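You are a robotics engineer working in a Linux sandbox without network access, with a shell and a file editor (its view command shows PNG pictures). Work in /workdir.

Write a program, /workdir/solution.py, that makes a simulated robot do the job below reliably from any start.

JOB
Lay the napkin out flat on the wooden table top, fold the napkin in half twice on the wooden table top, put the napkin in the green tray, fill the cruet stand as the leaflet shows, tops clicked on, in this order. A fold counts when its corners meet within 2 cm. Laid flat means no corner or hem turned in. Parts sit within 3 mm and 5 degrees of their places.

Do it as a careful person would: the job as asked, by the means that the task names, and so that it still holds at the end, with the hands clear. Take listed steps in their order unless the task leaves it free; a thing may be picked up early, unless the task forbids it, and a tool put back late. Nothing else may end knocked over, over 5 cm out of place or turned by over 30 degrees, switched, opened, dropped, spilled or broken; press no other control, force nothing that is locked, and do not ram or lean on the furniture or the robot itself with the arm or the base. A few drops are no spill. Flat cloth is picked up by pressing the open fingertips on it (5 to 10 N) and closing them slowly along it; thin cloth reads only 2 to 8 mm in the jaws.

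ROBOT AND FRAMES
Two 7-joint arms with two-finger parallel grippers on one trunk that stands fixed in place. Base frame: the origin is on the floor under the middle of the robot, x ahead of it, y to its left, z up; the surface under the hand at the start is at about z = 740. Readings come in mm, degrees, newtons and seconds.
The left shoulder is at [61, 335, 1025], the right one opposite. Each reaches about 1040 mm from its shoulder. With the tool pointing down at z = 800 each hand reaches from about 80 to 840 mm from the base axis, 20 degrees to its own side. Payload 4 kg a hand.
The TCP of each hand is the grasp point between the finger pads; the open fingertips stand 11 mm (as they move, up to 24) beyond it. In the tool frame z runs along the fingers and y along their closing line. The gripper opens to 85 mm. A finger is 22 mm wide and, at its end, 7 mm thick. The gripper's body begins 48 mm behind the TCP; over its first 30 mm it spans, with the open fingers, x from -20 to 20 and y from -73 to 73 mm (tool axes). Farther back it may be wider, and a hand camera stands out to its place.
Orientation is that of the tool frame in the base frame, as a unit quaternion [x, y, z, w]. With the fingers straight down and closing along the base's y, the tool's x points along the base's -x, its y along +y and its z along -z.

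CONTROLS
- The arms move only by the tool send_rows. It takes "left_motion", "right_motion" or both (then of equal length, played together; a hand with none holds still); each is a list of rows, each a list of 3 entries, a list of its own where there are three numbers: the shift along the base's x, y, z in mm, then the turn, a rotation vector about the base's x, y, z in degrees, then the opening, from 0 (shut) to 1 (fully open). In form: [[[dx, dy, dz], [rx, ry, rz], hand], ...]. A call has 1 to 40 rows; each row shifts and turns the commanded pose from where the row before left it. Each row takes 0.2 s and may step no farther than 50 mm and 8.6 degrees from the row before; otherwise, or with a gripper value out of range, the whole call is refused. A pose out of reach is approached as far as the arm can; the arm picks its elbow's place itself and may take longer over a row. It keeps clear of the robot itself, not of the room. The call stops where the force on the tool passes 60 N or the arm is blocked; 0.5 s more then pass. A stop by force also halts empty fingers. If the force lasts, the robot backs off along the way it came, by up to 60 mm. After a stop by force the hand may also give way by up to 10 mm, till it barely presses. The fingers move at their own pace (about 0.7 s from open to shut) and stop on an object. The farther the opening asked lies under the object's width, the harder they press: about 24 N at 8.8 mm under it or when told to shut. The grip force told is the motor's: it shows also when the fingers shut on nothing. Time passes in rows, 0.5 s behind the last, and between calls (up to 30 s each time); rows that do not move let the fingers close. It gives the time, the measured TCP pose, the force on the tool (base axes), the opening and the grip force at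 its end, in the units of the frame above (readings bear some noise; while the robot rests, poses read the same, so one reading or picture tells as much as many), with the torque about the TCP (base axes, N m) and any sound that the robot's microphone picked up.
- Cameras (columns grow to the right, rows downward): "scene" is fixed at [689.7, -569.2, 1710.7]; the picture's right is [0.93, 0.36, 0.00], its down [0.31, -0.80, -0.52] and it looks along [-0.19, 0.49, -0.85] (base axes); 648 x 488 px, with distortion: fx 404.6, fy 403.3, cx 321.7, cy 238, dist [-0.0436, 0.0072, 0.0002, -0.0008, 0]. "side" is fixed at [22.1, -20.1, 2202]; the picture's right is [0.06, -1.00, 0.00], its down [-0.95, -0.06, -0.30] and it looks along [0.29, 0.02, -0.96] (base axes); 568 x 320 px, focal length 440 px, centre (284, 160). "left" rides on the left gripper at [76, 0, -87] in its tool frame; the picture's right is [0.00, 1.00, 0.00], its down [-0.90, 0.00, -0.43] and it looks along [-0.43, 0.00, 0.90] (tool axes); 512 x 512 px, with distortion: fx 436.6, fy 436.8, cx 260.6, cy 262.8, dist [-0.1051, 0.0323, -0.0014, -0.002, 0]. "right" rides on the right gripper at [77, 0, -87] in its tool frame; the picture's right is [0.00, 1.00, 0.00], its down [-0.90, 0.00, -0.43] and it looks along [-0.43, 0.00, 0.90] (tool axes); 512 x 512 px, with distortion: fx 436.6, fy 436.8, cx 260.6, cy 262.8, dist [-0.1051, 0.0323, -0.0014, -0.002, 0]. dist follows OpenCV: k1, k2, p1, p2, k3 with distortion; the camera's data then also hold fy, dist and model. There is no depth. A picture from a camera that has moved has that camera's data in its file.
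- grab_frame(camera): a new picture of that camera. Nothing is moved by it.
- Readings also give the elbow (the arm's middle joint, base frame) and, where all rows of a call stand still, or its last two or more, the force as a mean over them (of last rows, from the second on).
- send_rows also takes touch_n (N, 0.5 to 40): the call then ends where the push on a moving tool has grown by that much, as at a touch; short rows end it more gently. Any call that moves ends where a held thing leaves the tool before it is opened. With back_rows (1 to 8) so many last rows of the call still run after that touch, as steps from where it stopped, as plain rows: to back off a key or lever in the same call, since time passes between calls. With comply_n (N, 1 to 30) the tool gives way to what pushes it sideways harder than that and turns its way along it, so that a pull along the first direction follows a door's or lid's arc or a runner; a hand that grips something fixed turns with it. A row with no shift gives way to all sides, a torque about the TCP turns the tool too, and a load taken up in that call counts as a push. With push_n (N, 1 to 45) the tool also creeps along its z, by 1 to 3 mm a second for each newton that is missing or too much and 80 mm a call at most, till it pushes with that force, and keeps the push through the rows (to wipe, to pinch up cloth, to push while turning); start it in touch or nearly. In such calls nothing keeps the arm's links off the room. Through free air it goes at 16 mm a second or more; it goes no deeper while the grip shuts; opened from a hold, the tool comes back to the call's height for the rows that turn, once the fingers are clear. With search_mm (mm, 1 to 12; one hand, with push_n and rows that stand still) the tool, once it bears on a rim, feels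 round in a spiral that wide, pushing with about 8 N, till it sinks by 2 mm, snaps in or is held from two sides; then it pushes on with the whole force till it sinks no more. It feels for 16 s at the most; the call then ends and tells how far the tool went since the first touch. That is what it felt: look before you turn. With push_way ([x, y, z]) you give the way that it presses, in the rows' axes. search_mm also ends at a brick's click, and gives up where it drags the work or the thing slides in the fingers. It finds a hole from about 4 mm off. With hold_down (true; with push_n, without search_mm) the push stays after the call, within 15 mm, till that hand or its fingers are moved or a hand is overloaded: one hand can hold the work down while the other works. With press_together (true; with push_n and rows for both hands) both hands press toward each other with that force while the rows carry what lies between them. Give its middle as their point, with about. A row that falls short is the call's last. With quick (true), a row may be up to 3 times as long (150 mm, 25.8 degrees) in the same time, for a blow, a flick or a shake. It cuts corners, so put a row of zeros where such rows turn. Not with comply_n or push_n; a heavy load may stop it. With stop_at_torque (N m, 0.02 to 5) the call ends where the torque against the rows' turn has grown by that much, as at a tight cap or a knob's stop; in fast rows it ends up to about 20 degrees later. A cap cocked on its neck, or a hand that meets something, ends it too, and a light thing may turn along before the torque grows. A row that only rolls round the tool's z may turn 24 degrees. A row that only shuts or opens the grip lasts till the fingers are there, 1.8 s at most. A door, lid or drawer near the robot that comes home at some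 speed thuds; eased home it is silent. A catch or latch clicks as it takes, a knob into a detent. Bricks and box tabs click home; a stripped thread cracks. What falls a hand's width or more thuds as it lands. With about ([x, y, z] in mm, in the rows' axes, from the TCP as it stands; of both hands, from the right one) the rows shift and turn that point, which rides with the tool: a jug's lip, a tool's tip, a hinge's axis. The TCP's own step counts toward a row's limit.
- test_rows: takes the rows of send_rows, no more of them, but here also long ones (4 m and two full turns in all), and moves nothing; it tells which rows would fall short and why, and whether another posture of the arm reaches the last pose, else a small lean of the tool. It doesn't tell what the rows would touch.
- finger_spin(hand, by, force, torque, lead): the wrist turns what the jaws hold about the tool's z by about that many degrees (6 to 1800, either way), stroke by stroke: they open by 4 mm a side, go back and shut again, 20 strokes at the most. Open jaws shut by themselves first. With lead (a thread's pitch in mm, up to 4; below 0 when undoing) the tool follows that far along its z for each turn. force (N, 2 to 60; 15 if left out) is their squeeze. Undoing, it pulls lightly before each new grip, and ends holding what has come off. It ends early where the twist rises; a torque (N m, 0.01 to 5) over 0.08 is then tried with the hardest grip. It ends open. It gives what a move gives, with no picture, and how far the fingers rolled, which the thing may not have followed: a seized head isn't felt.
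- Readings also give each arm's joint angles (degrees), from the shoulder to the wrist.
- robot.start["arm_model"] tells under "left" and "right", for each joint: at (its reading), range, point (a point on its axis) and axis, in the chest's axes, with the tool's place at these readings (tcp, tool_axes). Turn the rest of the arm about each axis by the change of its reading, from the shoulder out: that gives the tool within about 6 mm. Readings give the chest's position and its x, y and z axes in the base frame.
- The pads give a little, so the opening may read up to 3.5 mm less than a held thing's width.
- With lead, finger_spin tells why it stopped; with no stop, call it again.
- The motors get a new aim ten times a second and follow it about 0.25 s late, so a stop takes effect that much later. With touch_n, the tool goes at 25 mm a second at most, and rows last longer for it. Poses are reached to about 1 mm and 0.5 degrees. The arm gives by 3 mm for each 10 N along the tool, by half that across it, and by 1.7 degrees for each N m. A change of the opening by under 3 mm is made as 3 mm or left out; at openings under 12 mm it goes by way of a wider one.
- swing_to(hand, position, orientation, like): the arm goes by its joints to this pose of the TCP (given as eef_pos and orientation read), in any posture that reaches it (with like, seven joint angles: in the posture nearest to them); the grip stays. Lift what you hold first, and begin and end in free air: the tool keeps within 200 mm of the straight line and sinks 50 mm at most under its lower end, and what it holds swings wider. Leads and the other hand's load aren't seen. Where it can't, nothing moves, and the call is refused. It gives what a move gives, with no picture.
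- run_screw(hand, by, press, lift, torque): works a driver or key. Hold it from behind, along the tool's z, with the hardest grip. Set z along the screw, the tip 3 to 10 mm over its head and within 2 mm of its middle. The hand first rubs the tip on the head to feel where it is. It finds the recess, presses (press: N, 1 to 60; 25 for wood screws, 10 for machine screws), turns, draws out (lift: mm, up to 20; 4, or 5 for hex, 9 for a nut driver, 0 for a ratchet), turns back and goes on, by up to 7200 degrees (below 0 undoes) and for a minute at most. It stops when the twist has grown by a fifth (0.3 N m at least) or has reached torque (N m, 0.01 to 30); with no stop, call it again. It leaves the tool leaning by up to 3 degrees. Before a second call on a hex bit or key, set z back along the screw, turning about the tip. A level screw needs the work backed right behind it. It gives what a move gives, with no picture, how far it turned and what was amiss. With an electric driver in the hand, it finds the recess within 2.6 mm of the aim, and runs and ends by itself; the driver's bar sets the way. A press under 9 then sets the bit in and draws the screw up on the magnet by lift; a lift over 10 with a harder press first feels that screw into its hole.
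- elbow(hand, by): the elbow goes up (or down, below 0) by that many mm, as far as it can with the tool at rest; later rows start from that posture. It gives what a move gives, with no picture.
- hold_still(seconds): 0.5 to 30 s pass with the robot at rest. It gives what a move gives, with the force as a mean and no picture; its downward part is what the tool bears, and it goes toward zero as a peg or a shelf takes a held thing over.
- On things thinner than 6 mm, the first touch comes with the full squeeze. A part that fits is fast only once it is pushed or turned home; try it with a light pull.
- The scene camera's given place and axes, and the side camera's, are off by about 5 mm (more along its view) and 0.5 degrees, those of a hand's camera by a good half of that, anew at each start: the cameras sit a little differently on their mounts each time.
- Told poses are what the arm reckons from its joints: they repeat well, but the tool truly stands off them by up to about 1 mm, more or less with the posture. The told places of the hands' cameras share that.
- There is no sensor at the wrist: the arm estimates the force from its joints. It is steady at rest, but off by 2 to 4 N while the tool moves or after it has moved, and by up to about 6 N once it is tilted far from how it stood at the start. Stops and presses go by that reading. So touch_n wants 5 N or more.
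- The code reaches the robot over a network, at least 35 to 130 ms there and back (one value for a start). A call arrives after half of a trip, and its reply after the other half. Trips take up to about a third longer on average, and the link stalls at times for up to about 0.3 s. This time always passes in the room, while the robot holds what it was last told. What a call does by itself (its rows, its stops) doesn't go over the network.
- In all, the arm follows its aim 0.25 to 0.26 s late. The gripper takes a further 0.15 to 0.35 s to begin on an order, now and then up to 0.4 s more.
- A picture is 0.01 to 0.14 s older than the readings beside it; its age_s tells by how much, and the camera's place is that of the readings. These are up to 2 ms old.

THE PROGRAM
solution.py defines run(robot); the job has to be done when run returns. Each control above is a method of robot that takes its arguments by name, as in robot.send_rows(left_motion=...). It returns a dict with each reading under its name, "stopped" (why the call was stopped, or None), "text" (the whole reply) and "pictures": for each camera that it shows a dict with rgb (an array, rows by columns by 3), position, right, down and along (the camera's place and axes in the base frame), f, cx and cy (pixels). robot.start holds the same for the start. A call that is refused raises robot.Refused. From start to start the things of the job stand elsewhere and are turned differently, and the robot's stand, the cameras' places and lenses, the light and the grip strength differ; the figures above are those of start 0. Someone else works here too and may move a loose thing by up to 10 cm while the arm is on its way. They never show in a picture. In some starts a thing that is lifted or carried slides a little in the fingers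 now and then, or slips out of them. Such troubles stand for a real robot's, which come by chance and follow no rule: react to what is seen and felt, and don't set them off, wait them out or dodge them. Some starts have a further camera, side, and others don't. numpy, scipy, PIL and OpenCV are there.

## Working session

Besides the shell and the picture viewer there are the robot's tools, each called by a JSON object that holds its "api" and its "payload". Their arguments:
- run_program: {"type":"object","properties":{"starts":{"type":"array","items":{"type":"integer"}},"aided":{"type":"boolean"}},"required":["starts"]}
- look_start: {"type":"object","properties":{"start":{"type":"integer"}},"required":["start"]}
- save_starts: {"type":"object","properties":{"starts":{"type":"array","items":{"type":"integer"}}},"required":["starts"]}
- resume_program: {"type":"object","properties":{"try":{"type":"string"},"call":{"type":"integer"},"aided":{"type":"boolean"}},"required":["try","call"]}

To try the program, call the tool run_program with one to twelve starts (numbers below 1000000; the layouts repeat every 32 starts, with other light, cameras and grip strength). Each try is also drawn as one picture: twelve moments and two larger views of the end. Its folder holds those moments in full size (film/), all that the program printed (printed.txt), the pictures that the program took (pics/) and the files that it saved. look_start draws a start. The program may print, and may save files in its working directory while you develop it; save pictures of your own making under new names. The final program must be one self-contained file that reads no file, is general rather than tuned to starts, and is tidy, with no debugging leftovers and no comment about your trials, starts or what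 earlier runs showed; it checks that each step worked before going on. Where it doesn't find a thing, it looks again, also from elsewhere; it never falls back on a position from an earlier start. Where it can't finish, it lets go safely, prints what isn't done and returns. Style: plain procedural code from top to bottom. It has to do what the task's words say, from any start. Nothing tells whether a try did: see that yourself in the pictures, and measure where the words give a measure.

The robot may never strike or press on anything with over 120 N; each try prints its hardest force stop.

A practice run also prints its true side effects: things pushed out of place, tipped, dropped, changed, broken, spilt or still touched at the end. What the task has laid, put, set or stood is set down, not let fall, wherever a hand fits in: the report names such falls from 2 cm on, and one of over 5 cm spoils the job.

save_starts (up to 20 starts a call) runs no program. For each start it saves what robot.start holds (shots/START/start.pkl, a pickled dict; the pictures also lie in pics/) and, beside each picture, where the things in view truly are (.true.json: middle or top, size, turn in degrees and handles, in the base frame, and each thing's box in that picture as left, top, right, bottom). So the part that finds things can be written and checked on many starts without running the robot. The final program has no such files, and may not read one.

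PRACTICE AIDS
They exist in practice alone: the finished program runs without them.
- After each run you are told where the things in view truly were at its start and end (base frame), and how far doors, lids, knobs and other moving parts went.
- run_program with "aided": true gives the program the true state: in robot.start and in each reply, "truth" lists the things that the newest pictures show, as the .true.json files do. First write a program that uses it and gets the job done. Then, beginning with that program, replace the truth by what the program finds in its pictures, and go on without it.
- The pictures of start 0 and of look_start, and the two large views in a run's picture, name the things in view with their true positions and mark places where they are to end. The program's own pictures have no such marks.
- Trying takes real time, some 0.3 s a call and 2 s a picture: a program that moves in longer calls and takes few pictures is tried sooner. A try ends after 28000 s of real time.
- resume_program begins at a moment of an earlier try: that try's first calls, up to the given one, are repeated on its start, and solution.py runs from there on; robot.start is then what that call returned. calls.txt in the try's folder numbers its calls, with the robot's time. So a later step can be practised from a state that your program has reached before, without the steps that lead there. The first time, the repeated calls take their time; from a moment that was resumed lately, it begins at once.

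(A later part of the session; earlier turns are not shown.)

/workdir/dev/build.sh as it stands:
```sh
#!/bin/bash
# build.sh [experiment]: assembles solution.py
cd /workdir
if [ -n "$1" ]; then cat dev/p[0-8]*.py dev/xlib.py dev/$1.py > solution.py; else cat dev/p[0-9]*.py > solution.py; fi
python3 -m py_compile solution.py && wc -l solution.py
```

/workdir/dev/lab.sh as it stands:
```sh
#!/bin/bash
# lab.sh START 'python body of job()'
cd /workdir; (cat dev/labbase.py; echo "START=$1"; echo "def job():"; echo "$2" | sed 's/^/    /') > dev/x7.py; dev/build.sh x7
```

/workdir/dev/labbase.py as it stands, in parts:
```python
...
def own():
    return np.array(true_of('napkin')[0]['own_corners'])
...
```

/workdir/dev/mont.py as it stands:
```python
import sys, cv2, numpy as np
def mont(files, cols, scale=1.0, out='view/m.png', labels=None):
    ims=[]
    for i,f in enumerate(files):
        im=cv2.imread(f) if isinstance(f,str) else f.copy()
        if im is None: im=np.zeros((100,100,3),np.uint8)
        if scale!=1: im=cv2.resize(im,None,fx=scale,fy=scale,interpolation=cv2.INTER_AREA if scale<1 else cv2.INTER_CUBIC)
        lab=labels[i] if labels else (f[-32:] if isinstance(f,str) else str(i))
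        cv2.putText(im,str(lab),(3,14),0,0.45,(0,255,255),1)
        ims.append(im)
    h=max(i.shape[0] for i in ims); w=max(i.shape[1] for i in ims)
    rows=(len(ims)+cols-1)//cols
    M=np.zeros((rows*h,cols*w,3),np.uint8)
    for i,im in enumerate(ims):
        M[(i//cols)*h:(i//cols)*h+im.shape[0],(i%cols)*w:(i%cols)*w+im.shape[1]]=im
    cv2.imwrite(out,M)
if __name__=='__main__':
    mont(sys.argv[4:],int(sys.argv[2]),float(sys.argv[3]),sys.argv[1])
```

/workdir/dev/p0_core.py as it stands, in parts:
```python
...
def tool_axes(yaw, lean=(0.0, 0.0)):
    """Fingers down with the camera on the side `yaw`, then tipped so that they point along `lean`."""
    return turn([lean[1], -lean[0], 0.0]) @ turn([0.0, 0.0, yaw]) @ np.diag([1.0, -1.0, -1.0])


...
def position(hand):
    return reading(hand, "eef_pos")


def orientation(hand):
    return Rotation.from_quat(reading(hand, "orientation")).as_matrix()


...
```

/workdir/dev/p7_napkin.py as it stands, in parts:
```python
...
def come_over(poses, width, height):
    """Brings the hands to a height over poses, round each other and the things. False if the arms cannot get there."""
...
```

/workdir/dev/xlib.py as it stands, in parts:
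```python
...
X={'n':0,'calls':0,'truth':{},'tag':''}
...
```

{"api": "resume_program", "payload": {"try": "038_start149", "call": 105, "aided": true}}

```text
start 149: the program ran to its end; ended at 200 s after 20 calls; force stops 0; side effects: napkin is still touched; picture: runs/045_start149/film.png
truly, at the start (base frame, mm): napkin middle [448.0, -28.0, 754.0], its own corners [[425.0, 10.0, 741.0], [473.0, 49.0, 769.0], [588.0, -18.0, 741.0], [373.0, -118.0, 741.0]], 34% lying open; wooden table top top [685.0, -185.0, 740.0], turned -90.0 degrees; napkin tray top [458.0, 308.0, 745.0], turned -88.0 degrees; cruet stand middle [450.0, -285.0, 761.0], turned -90.0 degrees; oil cruet middle [557.0, -149.0, 794.0], turned -166.0 degrees; vinegar cruet middle [580.0, -523.0, 794.0], turned -85.0 degrees; cheese shaker middle [644.0, -231.0, 784.0], turned 170.0 degrees; chili shaker middle [562.0, -319.0, 784.0], turned 56.0 degrees; pourer middle [503.0, -527.0, 753.0], turned 74.0 degrees; pourer middle [440.0, -530.0, 753.0], turned 68.0 degrees; shaker top middle [549.0, -422.0, 756.0], turned 5.0 degrees; shaker top middle [764.0, -344.0, 748.0], turned -21.0 degrees; white serving board middle [525.0, -325.0, 744.0], turned -90.0 degrees; green tray middle [458.0, 308.0, 751.0], turned -88.0 degrees
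truly, at the end (base frame, mm): napkin middle [507.0, 53.0, 789.0], its own corners [[372.0, -6.0, 742.0], [375.0, -6.0, 741.0], [597.0, 81.0, 774.0], [606.0, 75.0, 792.0]], 32% lying open; wooden table top top [685.0, -185.0, 740.0], turned -90.0 degrees; napkin tray top [458.0, 308.0, 745.0], turned -88.0 degrees; cruet stand middle [450.0, -285.0, 761.0], turned -90.0 degrees; oil cruet middle [653.0, -319.0, 802.0], turned -166.0 degrees; vinegar cruet middle [580.0, -523.0, 794.0], turned -85.0 degrees; cheese shaker middle [638.0, -407.0, 784.0], turned 169.0 degrees; chili shaker middle [562.0, -319.0, 784.0], turned 56.0 degrees; pourer middle [503.0, -527.0, 753.0], turned 74.0 degrees; pourer middle [440.0, -530.0, 753.0], turned 68.0 degrees; shaker top middle [549.0, -422.0, 756.0], turned 5.0 degrees; shaker top middle [764.0, -344.0, 748.0], turned -21.0 degrees; cruet leaflet middle [860.0, -68.0, 873.0], turned -78.0 degrees; green tray middle [458.0, 308.0, 751.0], turned -88.0 degrees; white serving board middle [525.0, -325.0, 744.0], turned -90.0 degrees
  pinch 38 l yaw 91 lean 14 o4.0
  AT pinched x001 A[665,-20,3] B[668,-18,1] C[355,-7,1] D[352,-7,2] l[624,118,10]o4.0 r[481,-430,285]o85.2 gap 531 c7
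  AT flap x002 A[653,11,2] B[660,17,1] C[356,-7,1] D[352,-7,2] l[570,73,73]o4.0 r[652,-16,82]o56.4 gap 100 c11
  AT flap20 x003 A[637,23,1] B[643,35,1] C[356,-7,1] D[352,-7,2] l[570,74,93]o4.0 r[651,-16,82]o56.4 gap 99 c13
  AT flap40 x004 A[612,48,10] B[604,58,5] C[356,-7,1] D[352,-7,2] l[569,74,113]o4.0 r[651,-16,82]o56.4 gap 104 c15
  AT flap60 x005 A[609,63,29] B[606,69,13] C[358,-6,1] D[355,-6,2] l[570,74,133]o4.0 r[651,-16,82]o56.4 gap 110 c17
  AT flap80 x006 A[607,75,52] B[599,82,34] C[375,-6,1] D[372,-6,2] l[570,73,154]o4.0 r[651,-16,82]o56.4 gap 114 c19
DONE job t200 real 156
```

```bash
cd /workdir && python dev/mont.py view/a.png 3 0.8 runs/045_start149/x*left.png runs/045_start149/x*right.png
```

```text
(no output)
```

View /workdir/view/a.png

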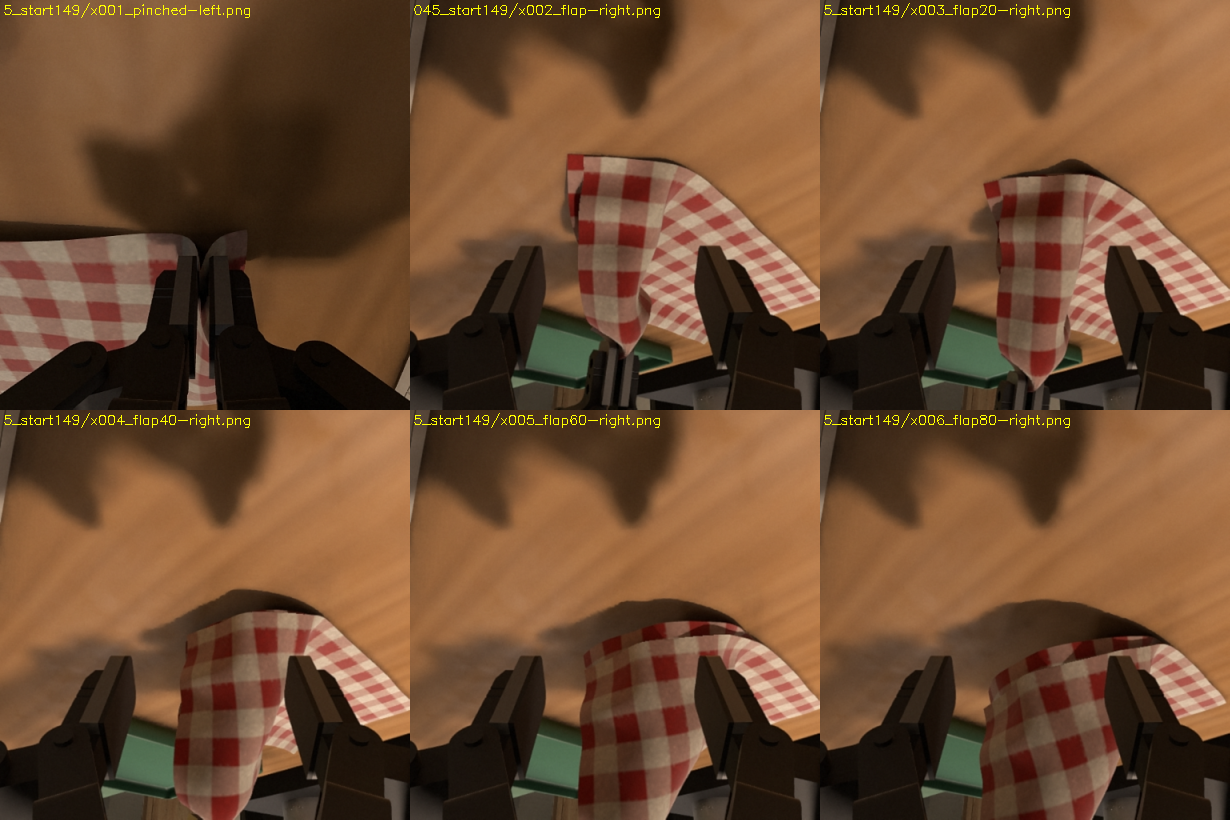

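```bash
cd /workdir; dev/lab.sh 149 '
S=see_napkin(work_middle()); middle,corners=work_middle(),as_rectangle(S)[0]
far,near=(hem_middle(S["picture"],*corners[p]) for p in([1,2],[3,0]))
centre,span,start,end=(far+near)/2,distance(far,near)-32,middle-[0,140],middle+[0,125]
angle=heading(far-near); stages=[(centre,TABLE,angle),(start,TABLE+165,0),(end,TABLE,0)]
cost,turns=plan_pair(stages,span,{"left":(0,),"right":(0,180)},38); log(cost,turns,middle)
if not pinch(pair_at(centre,TABLE,angle,span,turns),38): return
follow(route([pair_at(centre-[0,30],TABLE+170,angle,span,turns)],20))
lay_down(start,end,TABLE,135,0,span*1.02,turns)
clear_off(["right"]); snap("laid",("scene",))
hold=(position("left")+orientation("left")[:,2]*24)[:2]; a0=0; e,u=direction(0),direction(90); C=hold+e*16-u*136; log("C",C)
phi=48; d=direction(a0+180-phi); n=direction(a0+90-phi); a,h=(hold-C)@d,(hold-C)@n
follow(route([{"left":tip_pose("left",at_height(C+d*a+n*h*cs(t)[0],TABLE+4+h*cs(t)[1]),a0-phi*t/90,35*t/90)} for t in (30,60,90)],15))
p,A=tip_pose("right",at_height(C+d*38,TABLE+3),a0-phi,-25)
come_over({"right":(p-A[:,2]*70,A)},56,10); snap("flap",("left","right"))
shift(["left"],UP*15,8); snap("flap15",("left","right"))
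shift(["left"],UP*15,8); snap("flap30",("left","right"))
'
```

```text
2109 solution.py
```

{"api": "resume_program", "payload": {"try": "038_start149", "call": 87, "aided": true}}

```text
start 149: the program ran to its end; ended at 172 s after 28 calls; force stops 1, the hardest at 73 N; side effects: napkin is still touched; picture: runs/046_start149/film.png
truly, at the start (base frame, mm): napkin middle [448.0, -28.0, 754.0], its own corners [[425.0, 10.0, 741.0], [473.0, 49.0, 769.0], [588.0, -18.0, 741.0], [373.0, -118.0, 741.0]], 34% lying open; wooden table top top [685.0, -185.0, 740.0], turned -90.0 degrees; napkin tray top [458.0, 308.0, 745.0], turned -88.0 degrees; cruet stand middle [450.0, -285.0, 761.0], turned -90.0 degrees; oil cruet middle [557.0, -149.0, 794.0], turned -166.0 degrees; vinegar cruet middle [580.0, -523.0, 794.0], turned -85.0 degrees; cheese shaker middle [644.0, -231.0, 784.0], turned 170.0 degrees; chili shaker middle [562.0, -319.0, 784.0], turned 56.0 degrees; pourer middle [503.0, -527.0, 753.0], turned 74.0 degrees; pourer middle [440.0, -530.0, 753.0], turned 68.0 degrees; shaker top middle [549.0, -422.0, 756.0], turned 5.0 degrees; shaker top middle [764.0, -344.0, 748.0], turned -21.0 degrees; white serving board middle [525.0, -325.0, 744.0], turned -90.0 degrees; green tray middle [458.0, 308.0, 751.0], turned -88.0 degrees
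truly, at the end (base frame, mm): napkin middle [515.0, 29.0, 772.0], its own corners [[360.0, -10.0, 742.0], [363.0, -10.0, 741.0], [671.0, -57.0, 776.0], [663.0, -58.0, 775.0]], 37% lying open; wooden table top top [685.0, -185.0, 740.0], turned -90.0 degrees; napkin tray top [458.0, 308.0, 745.0], turned -88.0 degrees; cruet stand middle [450.0, -285.0, 761.0], turned -90.0 degrees; oil cruet middle [653.0, -319.0, 802.0], turned -166.0 degrees; vinegar cruet middle [580.0, -523.0, 794.0], turned -85.0 degrees; cheese shaker middle [638.0, -407.0, 784.0], turned 169.0 degrees; chili shaker middle [562.0, -319.0, 784.0], turned 56.0 degrees; pourer middle [503.0, -527.0, 753.0], turned 74.0 degrees; pourer middle [440.0, -530.0, 753.0], turned 68.0 degrees; shaker top middle [549.0, -422.0, 756.0], turned 5.0 degrees; shaker top middle [764.0, -344.0, 748.0], turned -21.0 degrees; cruet leaflet middle [860.0, -68.0, 873.0], turned -78.0 degrees; green tray middle [458.0, 308.0, 751.0], turned -88.0 degrees; white serving board middle [525.0, -325.0, 744.0], turned -90.0 degrees
  SEE n001.png 0.98  st5 sides [310. 314. 307. 309.] z [1. 1. 1. 1.] top 746.0 mid [503.   5.]
0.33333333333333387 {'left': (0, 0, np.float64(0.0)), 'right': (0, 0, np.float64(0.0))} [496.   -7.9]
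  pinch 38 l yaw 3 lean 0 o2.0 r yaw 3 lean 0 o2.0
  laid [ 496. -148.] [496. 117.] span 282 l o2.0 err 1 r o2.0 err 1
  AT laid x002 A[657,-24,2] B[662,-21,1] C[348,-23,1] D[344,-24,2] l[637,117,7]o2.0 r[355,116,95]o24.0 gap 126 c15
C [653.4 -18.8]
  AT flap x004 A[662,-61,9] B[669,-60,9] C[359,-9,1] D[355,-9,2] l[611,30,105]o2.0 r[454,94,167]o56.0 gap -11 c21
  AT flap15 x006 A[659,-64,22] B[667,-63,23] C[359,-9,1] D[355,-9,2] l[611,26,124]o2.0 r[455,90,166]o56.0 gap -12 c24
  AT flap30 x008 A[663,-58,35] B[671,-57,36] C[363,-10,1] D[360,-10,2] l[610,26,138]o2.0 r[455,90,166]o56.0 gap -15 c27
DONE job t172 real 192
```

```bash
cd /workdir && python dev/mont.py view/a.png 3 0.8 runs/046_start149/x*left.png runs/046_start149/x*right.png; cat runs/046_start149/calls.txt | tail -32 | cut -c1-80
```

```text
84 126.7 s send_rows
85 126.8 s test_rows
86 130.6 s send_rows
87 130.6 s grab_frame
88 131.8 s hold_still
89 131.8 s test_rows
90 132.6 s send_rows
91 132.7 s grab_frame
92 133.2 s test_rows
93 138.1 s send_rows
94 140.5 s send_rows
95 142.5 s send_rows
96 150.5 s send_rows
97 152.3 s send_rows
98 154.7 s send_rows
99 156.7 s send_rows
100 161.1 s send_rows
101 162.7 s send_rows
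102 164.1 s send_rows
103 164.2 s grab_frame
104 167.2 s send_rows
105 167.3 s test_rows
106 167.4 s test_rows
107 169.3 s send_rows
108 169.4 s grab_frame
109 169.5 s grab_frame
110 170.5 s send_rows
111 170.6 s grab_frame
112 170.7 s grab_frame
113 171.7 s send_rows
114 171.8 s grab_frame
115 171.9 s grab_frame
```

View /workdir/view/a.png

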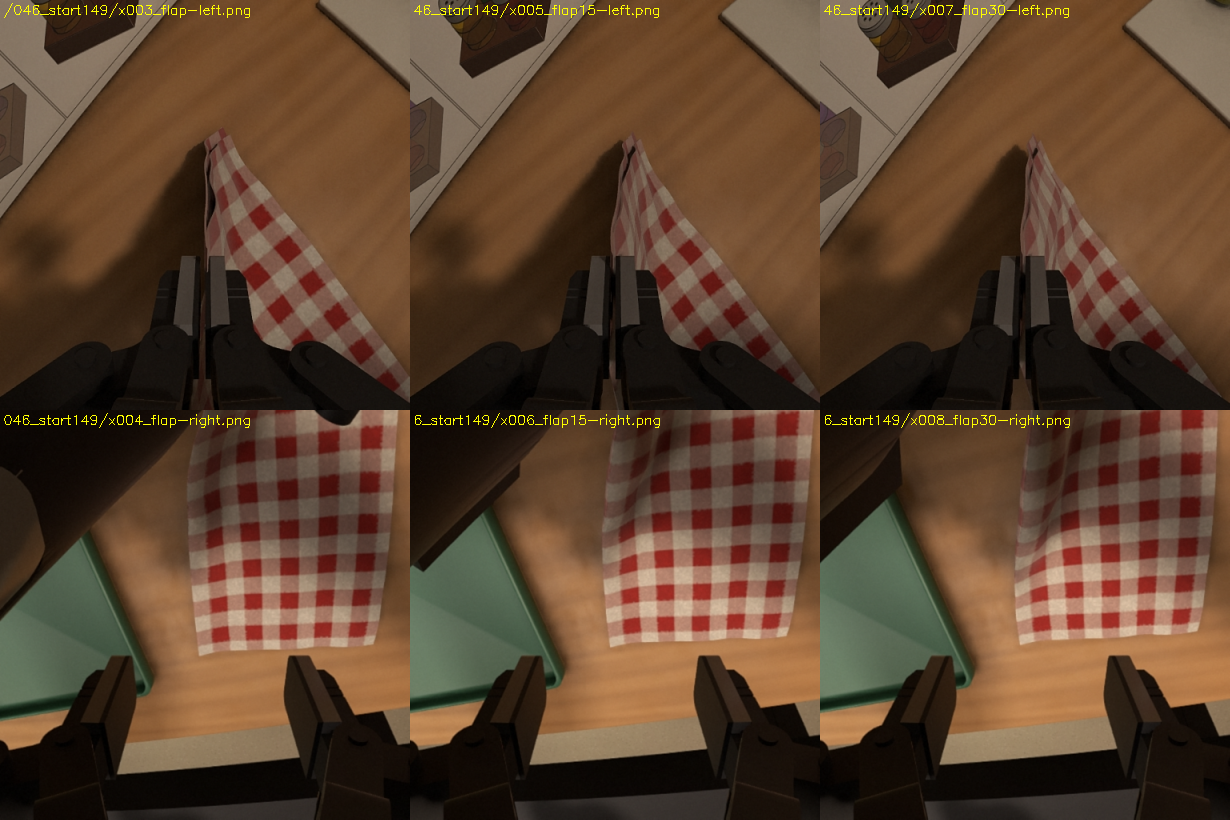

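```bash
cd /workdir
cat >> dev/labbase.py <<'E'
def tip(h): return position(h)+orientation(h)[:,2]*24
def at_tip(p,yaw,lean): A=tool_axes(yaw,lean); return np.asarray(p,float)-A[:,2]*24,A
def intool(h,k):
    return ((own()[X['ply']][k]-tip(h))@orientation(h)).round().tolist()
E
dev/lab.sh 149 '
K0=np.array([346,-23.]); a0=0; e,u=direction(a0),direction(a0+90); P=lambda s,t,z: at_height(K0+e*s+u*t,TABLE+z)
follow(route([{"right":at_tip(P(60,-90,170),-50,[0,0])},{"right":at_tip(P(280,-80,170),-55,[0,0])}],40))
phi=55; d=direction(a0+180-phi)
follow(route([{"left":at_tip(P(282,126,45),a0-18,-direction(a0+120)*18)},{"left":at_tip(P(255,104,82),a0-37,-d*36)},{"left":at_tip(P(220,79,101),a0-phi,-d*52)}],15)); snap("flap",("left",)); log("  K in left",intool("left",0),intool("left",1))
A=orientation("left"); K=tip("left")+A[:,2]*137+A[:,0]*16; log("  K",K-[0,0,740])
p,B=at_tip(K-A[:,2]*20-A[:,0]*18,a0-phi,d*28)
state["grip"]["right"]=60
follow(route([{"right":(p-B[:,2]*70,B)}],30)); snap("over",("right",))
move("right",p,B,speed=15); set_grip(["right"],[40,20,10,0,0]); snap("shut",("right",)); log("  K in right",intool("right",0),intool("right",1))
def both(l,ly,ll,r,ro,rb): return {"left":at_tip(P(*l),a0+ly,-u*ll),"right":at_tip(P(*r),a0-90,u*ro+e*rb)}
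follow(route([both((156,130,160),-90,58,(165,20,132),16,0)],20)); snap("top",("scene",))
follow(route([both((85,136,125),-125,52,(88,22,108),14,15),both((30,136,72),-155,44,(32,21,64),10,30)],20)); snap("over",("scene","right"))
follow(route([both((16,136,13),-170,35,(18,20,13),8,35)],12)); snap("down",("left","right"))
set_grip(HANDS,[8,14]); follow(route([{h:(position(h)-orientation(h)[:,2]*35,orientation(h)) for h in HANDS}],10)); shift(HANDS,UP*70,25)
see_napkin(K0+[78,78]); ply("FOLDED")
'
```

```text
2112 solution.py
```

{"api": "resume_program", "payload": {"try": "046_start149", "call": 102, "aided": true}}

```text
start 149: the program ran to its end; ended at 209 s after 27 calls; force stops 0; side effects: none; picture: runs/047_start149/film.png
truly, at the start (base frame, mm): napkin middle [448.0, -28.0, 754.0], its own corners [[425.0, 10.0, 741.0], [473.0, 49.0, 769.0], [588.0, -18.0, 741.0], [373.0, -118.0, 741.0]], 34% lying open; wooden table top top [685.0, -185.0, 740.0], turned -90.0 degrees; napkin tray top [458.0, 308.0, 745.0], turned -88.0 degrees; cruet stand middle [450.0, -285.0, 761.0], turned -90.0 degrees; oil cruet middle [557.0, -149.0, 794.0], turned -166.0 degrees; vinegar cruet middle [580.0, -523.0, 794.0], turned -85.0 degrees; cheese shaker middle [644.0, -231.0, 784.0], turned 170.0 degrees; chili shaker middle [562.0, -319.0, 784.0], turned 56.0 degrees; pourer middle [503.0, -527.0, 753.0], turned 74.0 degrees; pourer middle [440.0, -530.0, 753.0], turned 68.0 degrees; shaker top middle [549.0, -422.0, 756.0], turned 5.0 degrees; shaker top middle [764.0, -344.0, 748.0], turned -21.0 degrees; white serving board middle [525.0, -325.0, 744.0], turned -90.0 degrees; green tray middle [458.0, 308.0, 751.0], turned -88.0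 degrees
truly, at the end (base frame, mm): napkin middle [408.0, 60.0, 744.0], its own corners [[356.0, -26.0, 742.0], [359.0, -25.0, 741.0], [342.0, -28.0, 742.0], [336.0, -21.0, 741.0]], 26% lying open; wooden table top top [685.0, -185.0, 740.0], turned -90.0 degrees; napkin tray top [458.0, 308.0, 745.0], turned -88.0 degrees; cruet stand middle [450.0, -285.0, 761.0], turned -90.0 degrees; oil cruet middle [653.0, -319.0, 802.0], turned -166.0 degrees; vinegar cruet middle [580.0, -523.0, 794.0], turned -85.0 degrees; cheese shaker middle [638.0, -407.0, 784.0], turned 169.0 degrees; chili shaker middle [562.0, -319.0, 784.0], turned 56.0 degrees; pourer middle [503.0, -527.0, 753.0], turned 74.0 degrees; pourer middle [440.0, -530.0, 753.0], turned 68.0 degrees; shaker top middle [549.0, -422.0, 756.0], turned 5.0 degrees; shaker top middle [764.0, -344.0, 748.0], turned -21.0 degrees; white serving board middle [525.0, -325.0, 744.0], turned -90.0 degrees
  AT flap x001 A[645,-28,22] B[650,-31,24] C[348,-23,1] D[344,-24,2] l[565,56,101]o2.0 r[626,-103,170]o24.0 gap 151 c3
  K in left [8.0, -17.0, 139.0] [13.0, -20.0, 142.0]
  K [633.  -40.9  29.6]
  AT over x002 A[646,-28,22] B[651,-30,24] C[348,-23,1] D[344,-24,2] l[566,56,101]o2.0 r[636,-46,89]o60.0 gap 112 c5
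  AT shut x003 A[630,-38,22] B[633,-42,22] C[348,-23,1] D[344,-24,2] l[566,56,101]o2.0 r[618,-19,29]o2.0 gap 97 c8
  K in right [23.0, 1.0, -5.0] [27.0, 1.0, -7.0]
  AT top x004 A[510,-27,131] B[510,-32,132] C[359,-25,1] D[356,-26,2] l[501,108,160]o2.0 r[510,-4,132]o2.0 gap 102 c10
  AT over x006 A[377,-24,64] B[376,-29,66] C[359,-25,1] D[356,-26,2] l[376,113,72]o2.0 r[379,-1,64]o2.0 gap 93 c13
  AT down x008 A[361,-25,13] B[361,-30,14] C[359,-24,0] D[355,-26,2] l[362,113,14]o2.0 r[363,-2,12]o2.0 gap 92 c16
  SEE n009.png 0.26 gap 23 st6 sides [163. 163. 141. 160.] z [2. 1. 2. 1.] top 765.0 mid [406.  65.]
  PLY FOLDED x010 B [342. -28.] A[-6,7,1] B[0,0,2] C[17,3,1] D[14,2,2] max 23 [85.2, 85.2]
DONE job t208 real 239
```

```bash
cd /workdir && python dev/mont.py view/a.png 4 0.7 runs/047_start149/x*left.png runs/047_start149/x*right.png runs/047_start149/n*.png; grep -c . runs/047_start149/log.txt; grep "short\|stop" runs/047_start149/log.txt | cut -c1-300
```

```text
13
```

View /workdir/view/a.png

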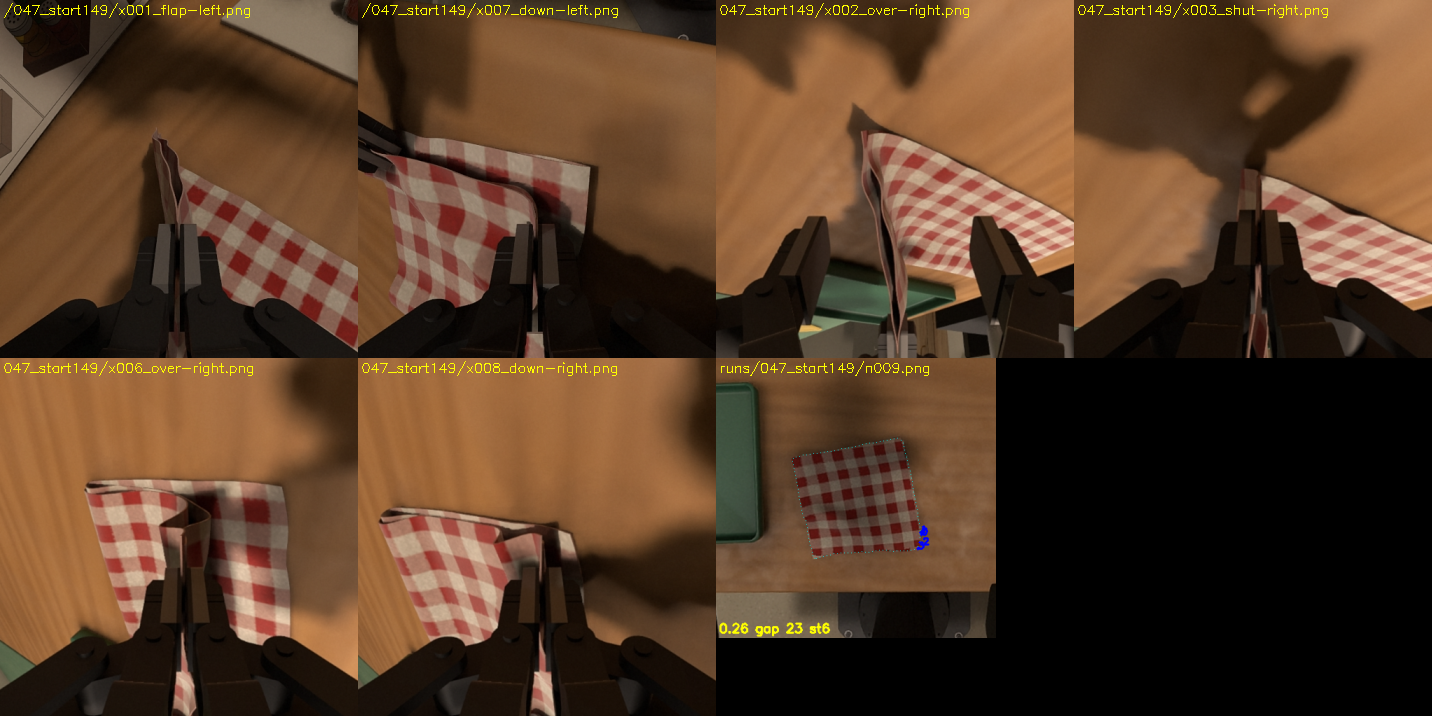

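```bash
cd /workdir
dev/lab.sh 149 '
K0=np.array([346,-23.]); a0=0; e,u=direction(a0),direction(a0+90); P=lambda s,t,z: at_height(K0+e*s+u*t,TABLE+z)
follow(route([{"right":at_tip(P(60,-90,170),-50,[0,0])},{"right":at_tip(P(280,-80,170),-55,[0,0])}],40))
phi=55; d=direction(a0+180-phi)
follow(route([{"left":at_tip(P(280,126,47),a0-18,-direction(a0+120)*18)},{"left":at_tip(P(250,104,88),a0-37,-d*37)},{"left":at_tip(P(212,79,111),a0-phi,-d*54)}],15))
A=orientation("left"); K=tip("left")+A[:,2]*140+A[:,0]*10-A[:,1]*8
p,B=at_tip(K-A[:,2]*18-A[:,0]*20,a0-phi,d*28)
state["grip"]["right"]=60
follow(route([{"right":(p-B[:,2]*70,B)}],30)); snap("flap",("right",)); log("  K in left",intool("left",0),intool("left",1))
move("right",p,B,speed=15); set_grip(["right"],[40,20,10,0,0]); snap("shut",("right",)); log("  K in right",intool("right",0),intool("right",1))
span=np.linalg.norm(tip("left")-tip("right")); log("span",span)
def both(s,z,ly,ll,ro,rb): return {"left":at_tip(P(s-3,136,z),a0+ly,-u*ll),"right":at_tip(P(s,137-span+2,z),a0-90,u*ro+e*rb)}
for off in (14,0,-14):
    K0=own()[X["ply"]][2:,:2].mean(0)
    follow(route([both(155+off,138,-90,58,14,0)],20)); snap(f"top{off}",("scene",))
    follow(route([both(95+off,78,-130,50,12,18),both(34+off,17,-165,38,8,35),both(20,12,-170,35,8,35)],16)); snap(f"down{off}",("right",))
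    follow(route([both(4,12,-170,35,8,35)],8)); snap(f"pulled{off}",("right",))
'
```

```text
2113 solution.py
```

{"api": "resume_program", "payload": {"try": "046_start149", "call": 102, "aided": true}}

```text
start 149: the program ran to its end; ended at 211 s after 26 calls; force stops 0; side effects: napkin is still touched; picture: runs/048_start149/film.png
truly, at the start (base frame, mm): napkin middle [448.0, -28.0, 754.0], its own corners [[425.0, 10.0, 741.0], [473.0, 49.0, 769.0], [588.0, -18.0, 741.0], [373.0, -118.0, 741.0]], 34% lying open; wooden table top top [685.0, -185.0, 740.0], turned -90.0 degrees; napkin tray top [458.0, 308.0, 745.0], turned -88.0 degrees; cruet stand middle [450.0, -285.0, 761.0], turned -90.0 degrees; oil cruet middle [557.0, -149.0, 794.0], turned -166.0 degrees; vinegar cruet middle [580.0, -523.0, 794.0], turned -85.0 degrees; cheese shaker middle [644.0, -231.0, 784.0], turned 170.0 degrees; chili shaker middle [562.0, -319.0, 784.0], turned 56.0 degrees; pourer middle [503.0, -527.0, 753.0], turned 74.0 degrees; pourer middle [440.0, -530.0, 753.0], turned 68.0 degrees; shaker top middle [549.0, -422.0, 756.0], turned 5.0 degrees; shaker top middle [764.0, -344.0, 748.0], turned -21.0 degrees; white serving board middle [525.0, -325.0, 744.0], turned -90.0 degrees; green tray middle [458.0, 308.0, 751.0], turned -88.0 degrees
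truly, at the end (base frame, mm): napkin middle [347.0, 50.0, 745.0], its own corners [[276.0, -24.0, 742.0], [279.0, -23.0, 741.0], [287.0, -29.0, 765.0], [288.0, -27.0, 763.0]], 25% lying open; wooden table top top [685.0, -185.0, 740.0], turned -90.0 degrees; napkin tray top [458.0, 308.0, 745.0], turned -88.0 degrees; cruet stand middle [450.0, -285.0, 761.0], turned -90.0 degrees; oil cruet middle [653.0, -319.0, 802.0], turned -166.0 degrees; vinegar cruet middle [580.0, -523.0, 794.0], turned -85.0 degrees; cheese shaker middle [638.0, -407.0, 784.0], turned 169.0 degrees; chili shaker middle [562.0, -319.0, 784.0], turned 56.0 degrees; pourer middle [503.0, -527.0, 753.0], turned 74.0 degrees; pourer middle [440.0, -530.0, 753.0], turned 68.0 degrees; shaker top middle [549.0, -422.0, 756.0], turned 5.0 degrees; shaker top middle [764.0, -344.0, 748.0], turned -21.0 degrees; green tray middle [458.0, 308.0, 751.0], turned -88.0 degrees; white serving board middle [525.0, -325.0, 744.0], turned -90.0 degrees
  AT flap x001 A[638,-33,36] B[642,-35,38] C[348,-23,1] D[344,-24,2] l[558,56,111]o2.0 r[637,-43,93]o60.0 gap 115 c4
  K in left [10.0, -14.0, 140.0] [14.0, -16.0, 142.0]
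  AT shut x002 A[633,-39,35] B[635,-41,38] C[348,-23,1] D[344,-24,2] l[558,56,111]o2.0 r[617,-15,31]o2.4 gap 100 c7
  K in right [24.0, 1.0, -17.0] [25.0, 1.0, -21.0]
span 122.06735717459063
  AT top14 x003 A[514,-31,150] B[515,-32,153] C[348,-23,1] D[344,-24,2] l[511,112,139]o2.0 r[515,-6,138]o2.4 gap 105 c9
  AT down14 x004 A[356,-28,24] B[355,-29,27] C[332,-22,1] D[328,-23,2] l[363,112,12]o2.0 r[366,-6,14]o2.4 gap 94 c11
  AT pulled14 x005 A[341,-28,23] B[340,-30,25] C[316,-22,1] D[312,-22,2] l[347,112,12]o2.0 r[351,-6,12]o2.4 gap 94 c13
  AT top0 x006 A[467,-30,149] B[468,-31,150] C[316,-22,1] D[313,-23,2] l[465,115,137]o2.0 r[468,-6,135]o2.4 gap 107 c15
  AT down0 x007 A[325,-26,25] B[325,-28,27] C[312,-23,1] D[309,-24,2] l[331,114,12]o2.0 r[335,-5,14]o2.4 gap 95 c17
  AT pulled0 x008 A[308,-27,23] B[308,-29,25] C[295,-23,1] D[291,-23,2] l[315,113,12]o2.0 r[319,-5,12]o2.4 gap 95 c19
  AT top-14 x009 A[432,-30,150] B[433,-32,151] C[295,-23,1] D[292,-23,2] l[430,114,137]o2.0 r[433,-7,137]o2.4 gap 107 c21
  AT down-14 x010 A[303,-27,23] B[302,-28,25] C[295,-23,1] D[291,-23,2] l[310,113,13]o2.0 r[313,-5,12]o2.4 gap 95 c23
  AT pulled-14 x011 A[288,-27,23] B[287,-29,25] C[279,-23,1] D[276,-24,2] l[295,113,12]o2.0 r[298,-6,12]o2.4 gap 95 c25
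DONE job t211 real 366
```

```bash
cd /workdir && python dev/mont.py view/a.png 4 0.7 runs/048_start149/x*right.png; grep "short\|stop" runs/048_start149/log.txt | cut -c1-300
```

```text
(no output)
```

View /workdir/view/a.png

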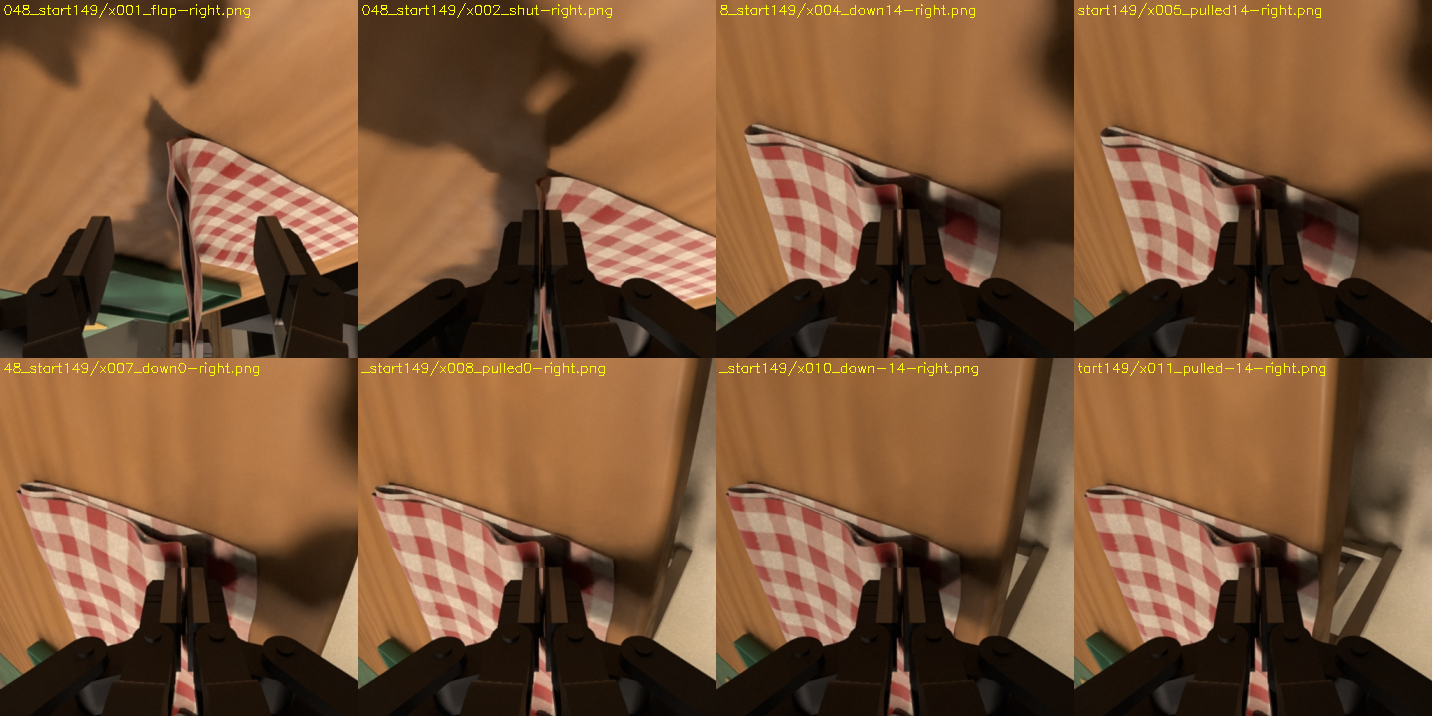

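```bash
cd /workdir
cat dev/p2_room.py; grep -n "def view_from" -A32 dev/p4_survey.py; cat dev/ed.py
```

```text
# ---------------------------------------------------------------- keeping clear

TABLE = 740.0
TABLE_SIZE, TABLE_MIDDLE = np.array([800.0, 1280.0]), np.array([160.0, 140.0])
BOARD = np.array([340.0, 230.0, 8.0])
STAND = np.array([132.0, 132.0, 26.0])
TRAY = np.array([220.0, 220.0, 22.0])
LEAFLET_WIDTH, LEAFLET_HEIGHT, LEAFLET_DEPTH, LEAFLET_LEAN = 420.0, 265.0, 193.0, 34.0
WELL_SPACING, WELL_RADIUS = 68.0, 23.25
OUT_OF_REACH = "out of reach"

# Each kind of part as cylinders (radius, from, to) along its axis, and where the fingertips take it.
SHAPES = {"cruet": [(22.5, 0, 72), (16.0, 72, 84), (9.3, 84, 108)], "shaker": [(22.5, 0, 72)],
          "pourer": [(13.0, 0, 16), (4.5, 16, 26), (2.4, 26, 40)], "top": [(22.5, 0, 16)]}
MIDDLE = {"cruet": 44.0, "shaker": 36.0, "pourer": 7.0, "top": 16.0}
KINDS = {"oil cruet": "cruet", "vinegar cruet": "cruet", "cheese shaker": "shaker", "chili shaker": "shaker",
         "first pourer": "pourer", "second pourer": "pourer", "first top": "top", "second top": "top"}


def radius_of(name):
    return SHAPES[KINDS[name]][0][0]


def height_of(name):
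    return SHAPES[KINDS[name]][-1][2]


def middle_of(name):
    return state[name]["foot"] + state[name]["axis"] * MIDDLE[KINDS[name]]


def local(thing, points):
    """Points in the level frame of a thing with a foot and a yaw."""
    return (np.asarray(points, float) - thing["foot"]) @ turn([0.0, 0.0, thing["yaw"]])


def box_distance(offsets, half_sizes):
    excess = np.abs(offsets) - half_sizes
    return np.linalg.norm(np.maximum(excess, 0), axis=-1) + np.minimum(excess.max(-1), 0)


def board_distance(xy):
    """How far points lie outside the serving board; below zero on it."""
    points = np.concatenate([xy, np.zeros_like(xy[..., :1])], -1)
    return box_distance(local(state["board"], points)[..., :2], BOARD[:2] / 2)


def floor_at(xy):
    return TABLE + BOARD[2] * (board_distance(np.asarray(xy, float)[..., :2]) < 0)


def room_at(points, ignore=()):
    """The distance from each point to the nearest thing on the table, or to the walls at its far and right edges."""
    leaflet = local(state["leaflet"], points)
    face = leaflet @ [-np.cos(np.radians(LEAFLET_LEAN)), 0.0, np.sin(np.radians(LEAFLET_LEAN))]
    block = box_distance(leaflet - [LEAFLET_DEPTH / 2, 0, 0], [LEAFLET_DEPTH / 2, LEAFLET_WIDTH / 2, LEAFLET_HEIGHT])
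    from_middle = (points[..., :2] - state["board"]["foot"][:2] - TABLE_MIDDLE) * [1, -1]
    room = np.minimum(np.maximum(face, block), (TABLE_SIZE / 2 - from_middle).min(-1))
    for name, size in (("tray", TRAY), ("stand", STAND)):
        if name in state and name not in ignore:
            room = np.minimum(room, box_distance(local(state[name], points), size * [0.5, 0.5, 1.0]))
    for name, kind in KINDS.items():
        if name in state and name not in ignore:
            offsets = points - state[name]["foot"]
            along = offsets @ state[name]["axis"]
            across = np.linalg.norm(offsets - along[..., None] * state[name]["axis"], axis=-1)
            for radius, low, high in SHAPES[kind]:
                inside = np.stack([across, along - (low + high) / 2], -1)
                room = np.minimum(room, box_distance(inside, [radius, (high - low) / 2]))
    return room


def hand_balls(width):
    """Balls (x, y, z, radius) in the tool frame that cover the hand at an opening."""
    tip, half = fingertip_reach(width), width / 2
    finger = [(6, 3.5, 5, 5), (6, 3.5, 17, 5), (6, 5, 29, 6), (7, 12, 45, 11), (7, 18, 62, 13)]
    balls = [(a * x, b * (half + y), tip - back, radius) for x, y, back, radius in finger for a in (1, -1) for b in (1, -1)]
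    balls += [(0, y, -68, 21) for y in (-40, 0, 40)]
    balls += [(0, 0, z, 45) for z in (-115, -150, -190, -230, -270, -310)]
    return np.array(balls + [(80, 0, -100, 32), (45, 0, -195, 45)], float)


def hand_room(poses, width, ignore=(), load=None):
    """The least room that the hand, and balls that it carries, have at any of the poses."""
    balls = hand_balls(width) if load is None else np.vstack([hand_balls(width), load])
    points = np.array([point + balls[:, :3] @ axes.T for point, axes in poses])
    over_table = np.where(balls[:, 3] > 25, points[..., 2] - TABLE - BOARD[2], np.inf)
    return float((np.minimum(room_at(points, ignore), over_table) - balls[:, 3]).min())


def floor_room(point, axes, width):
    """How far the hand stays above the table and the board."""
    balls = hand_balls(width)
    centres = point + balls[:, :3] @ axes.T
    floor = TABLE + BOARD[2] * (board_distance(centres[:, :2]) < balls[:, 3] + 1)
    return float((centres[:, 2] - balls[:, 3] - floor).min())


def way_to(hand, point, axes, ignore=(), load=None):
    """Stops that lead up, across and down to a pose, no higher than it takes to clear everything."""
    start, start_axes = position(hand), orientation(hand)
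    farther, nearer = (start, point) if start[0] > point[0] else (point, start)
    ways = []
    for level in np.arange(min(start[2], point[2]), 1150.0, 15.0):
        first = eased(hand, at_height(start, max(level, start[2])), start_axes)
        last = eased(hand, at_height(point, max(level, point[2])), axes)
        corner = eased(hand, np.array([nearer[0], farther[1], max(first[0][2], last[0][2])]), axes if farther is point else start_axes)
        for stops in ([last], [corner, last]):
            crossing = route([{hand: pose} for pose in stops], 25.0, {hand: first})[hand]
            room = hand_room([first] + crossing, state["grip"][hand], ignore, load)
            if not all(wrist_in_range(hand, *pose, slack=10) for pose in crossing):
                room = min(room, 10) - 5
            ways.append((room, ([first] if level > start[2] else []) + stops + ([(point, axes)] if level > point[2] else [])))
            if room > 14:
                return ways[-1][1]
    return max(ways, key=lambda way: way[0])[1]


def travel(hand, point, axes, speed=45.0, ignore=(), load=None):
    """Takes a hand to a pose over the things in its way. Returns why it is not there, or None."""
    raise_elbow(hand)
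    paths = route([{hand: pose} for pose in way_to(hand, point, axes, ignore, load)], speed)
    if not in_reach(paths):
        return OUT_OF_REACH
    return follow(paths) or (None if stands_at(hand, point, axes) else OUT_OF_REACH)


def withdraw(hand, height, speed=20.0):
    """Lifts an empty hand."""
    goal = eased(hand, position(hand) + UP * height, orientation(hand))
    if move(hand, *goal, speed=speed):
        move(hand, *goal, speed=speed)


def outside_work_area(xy):
    """How far points lie to the right of the strip between the board and the tray, where the napkin is folded."""
    return BOARD[1] / 2 - local(state["board"], np.c_[xy, np.zeros(len(xy))])[:, 1]


def free_spots(near, radius, ignore=(), clear_of_work=None):
    """Level places with room for a thing and for the hand that takes it again, the nearest to a point first."""
    board = state["board"]["foot"]
    grid = np.stack(np.meshgrid(board[0] + np.arange(-200, 300, 8.0), board[1] + np.arange(-460, 460, 8.0)), -1).reshape(-1, 2)
    table = box_distance(grid - board[:2] - TABLE_MIDDLE, TABLE_SIZE / 2) < -radius - 25
    reach = np.linalg.norm(grid - SHOULDER["right"][:2], axis=1)
    level = (board_distance(grid) > radius + 4) | (board_distance(grid) < -min(radius, 50) - 4)
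    grid = grid[level & table & (reach > 280 + radius) & (reach < 630 - radius)]
    if clear_of_work is not None:
        grid = grid[outside_work_area(grid) > clear_of_work]
    points = np.c_[grid, floor_at(grid)]
    crowding = np.maximum(max(radius + 25, 68) - room_at(points + 10 * UP, ignore), 0)
    return points[np.argsort(np.linalg.norm(grid - near[:2], axis=1) + crowding ** 2 / 3)]
20:def view_from(hand, xy, away=490.0, yaw=None):
21-    """A picture of a place on the table, from as nearly straight above as the arm allows."""
22-    state["grip"][hand] = FULL_OPENING
23-    outward = direction(bearing(hand, xy))
24-    for tilt in sorted(range(-45, 46, 5), key=abs):
25-        camera = at_height(xy + outward * away * np.sin(np.radians(tilt)), TABLE + away * np.cos(np.radians(tilt)))
26-        pose = looking_down(camera, heading(outward) if yaw is None else yaw, -outward * tilt)
27-        if comfortable(hand, *pose) and hand_room([pose], FULL_OPENING) > 20 and not travel(hand, *pose):
28-            break
29-    return look(hand)
30-
31-
32-def look_closely(point, yaw, ignore=(), load=None):
33-    """A picture of a point from the nearest that has room, with the camera on the side `yaw` if it can be."""
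34-    poses = []
35-    for swing in sorted(range(-180, 180, 30), key=abs):
36-        for away in (170, 230):
37-            axes = tool_axes(yaw + swing)
38-            for _ in range(3):
39-                axes = eased("right", point - axes @ [-40, 0, away], axes)[1]
40-            pose = point - axes @ [-40, 0, away], axes
41-            if comfortable("right", *pose):
42-                poses.append((min(hand_room([pose], state["grip"]["right"], ignore, load), 20), pose))
43-    for _, pose in sorted(poses, key=lambda entry: -entry[0])[:6]:
44-        stopped = travel("right", *pose, ignore=ignore, load=load)
45-        if stopped != OUT_OF_REACH:
46-            if stopped and load is not None:
47-                raise Lost
48-            return look("right")
49-    raise Unfinished("a thing lies out of the right hand's reach")
50-
51-
52-def sightings(pictures, name):
def edit(f):
    global s,F
    F='/workdir/dev/'+f; s=open(F).read()
def save(): open(F,'w').write(s)
def rep(a,b):
    global s
    assert s.count(a)==1,(s.count(a),a)
    s=s.replace(a,b)
def block(start,end,new):
    global s
    i=s.index(start); j=s.index(end,i) if end else len(s)
    s=s[:i]+new+s[j:]
```

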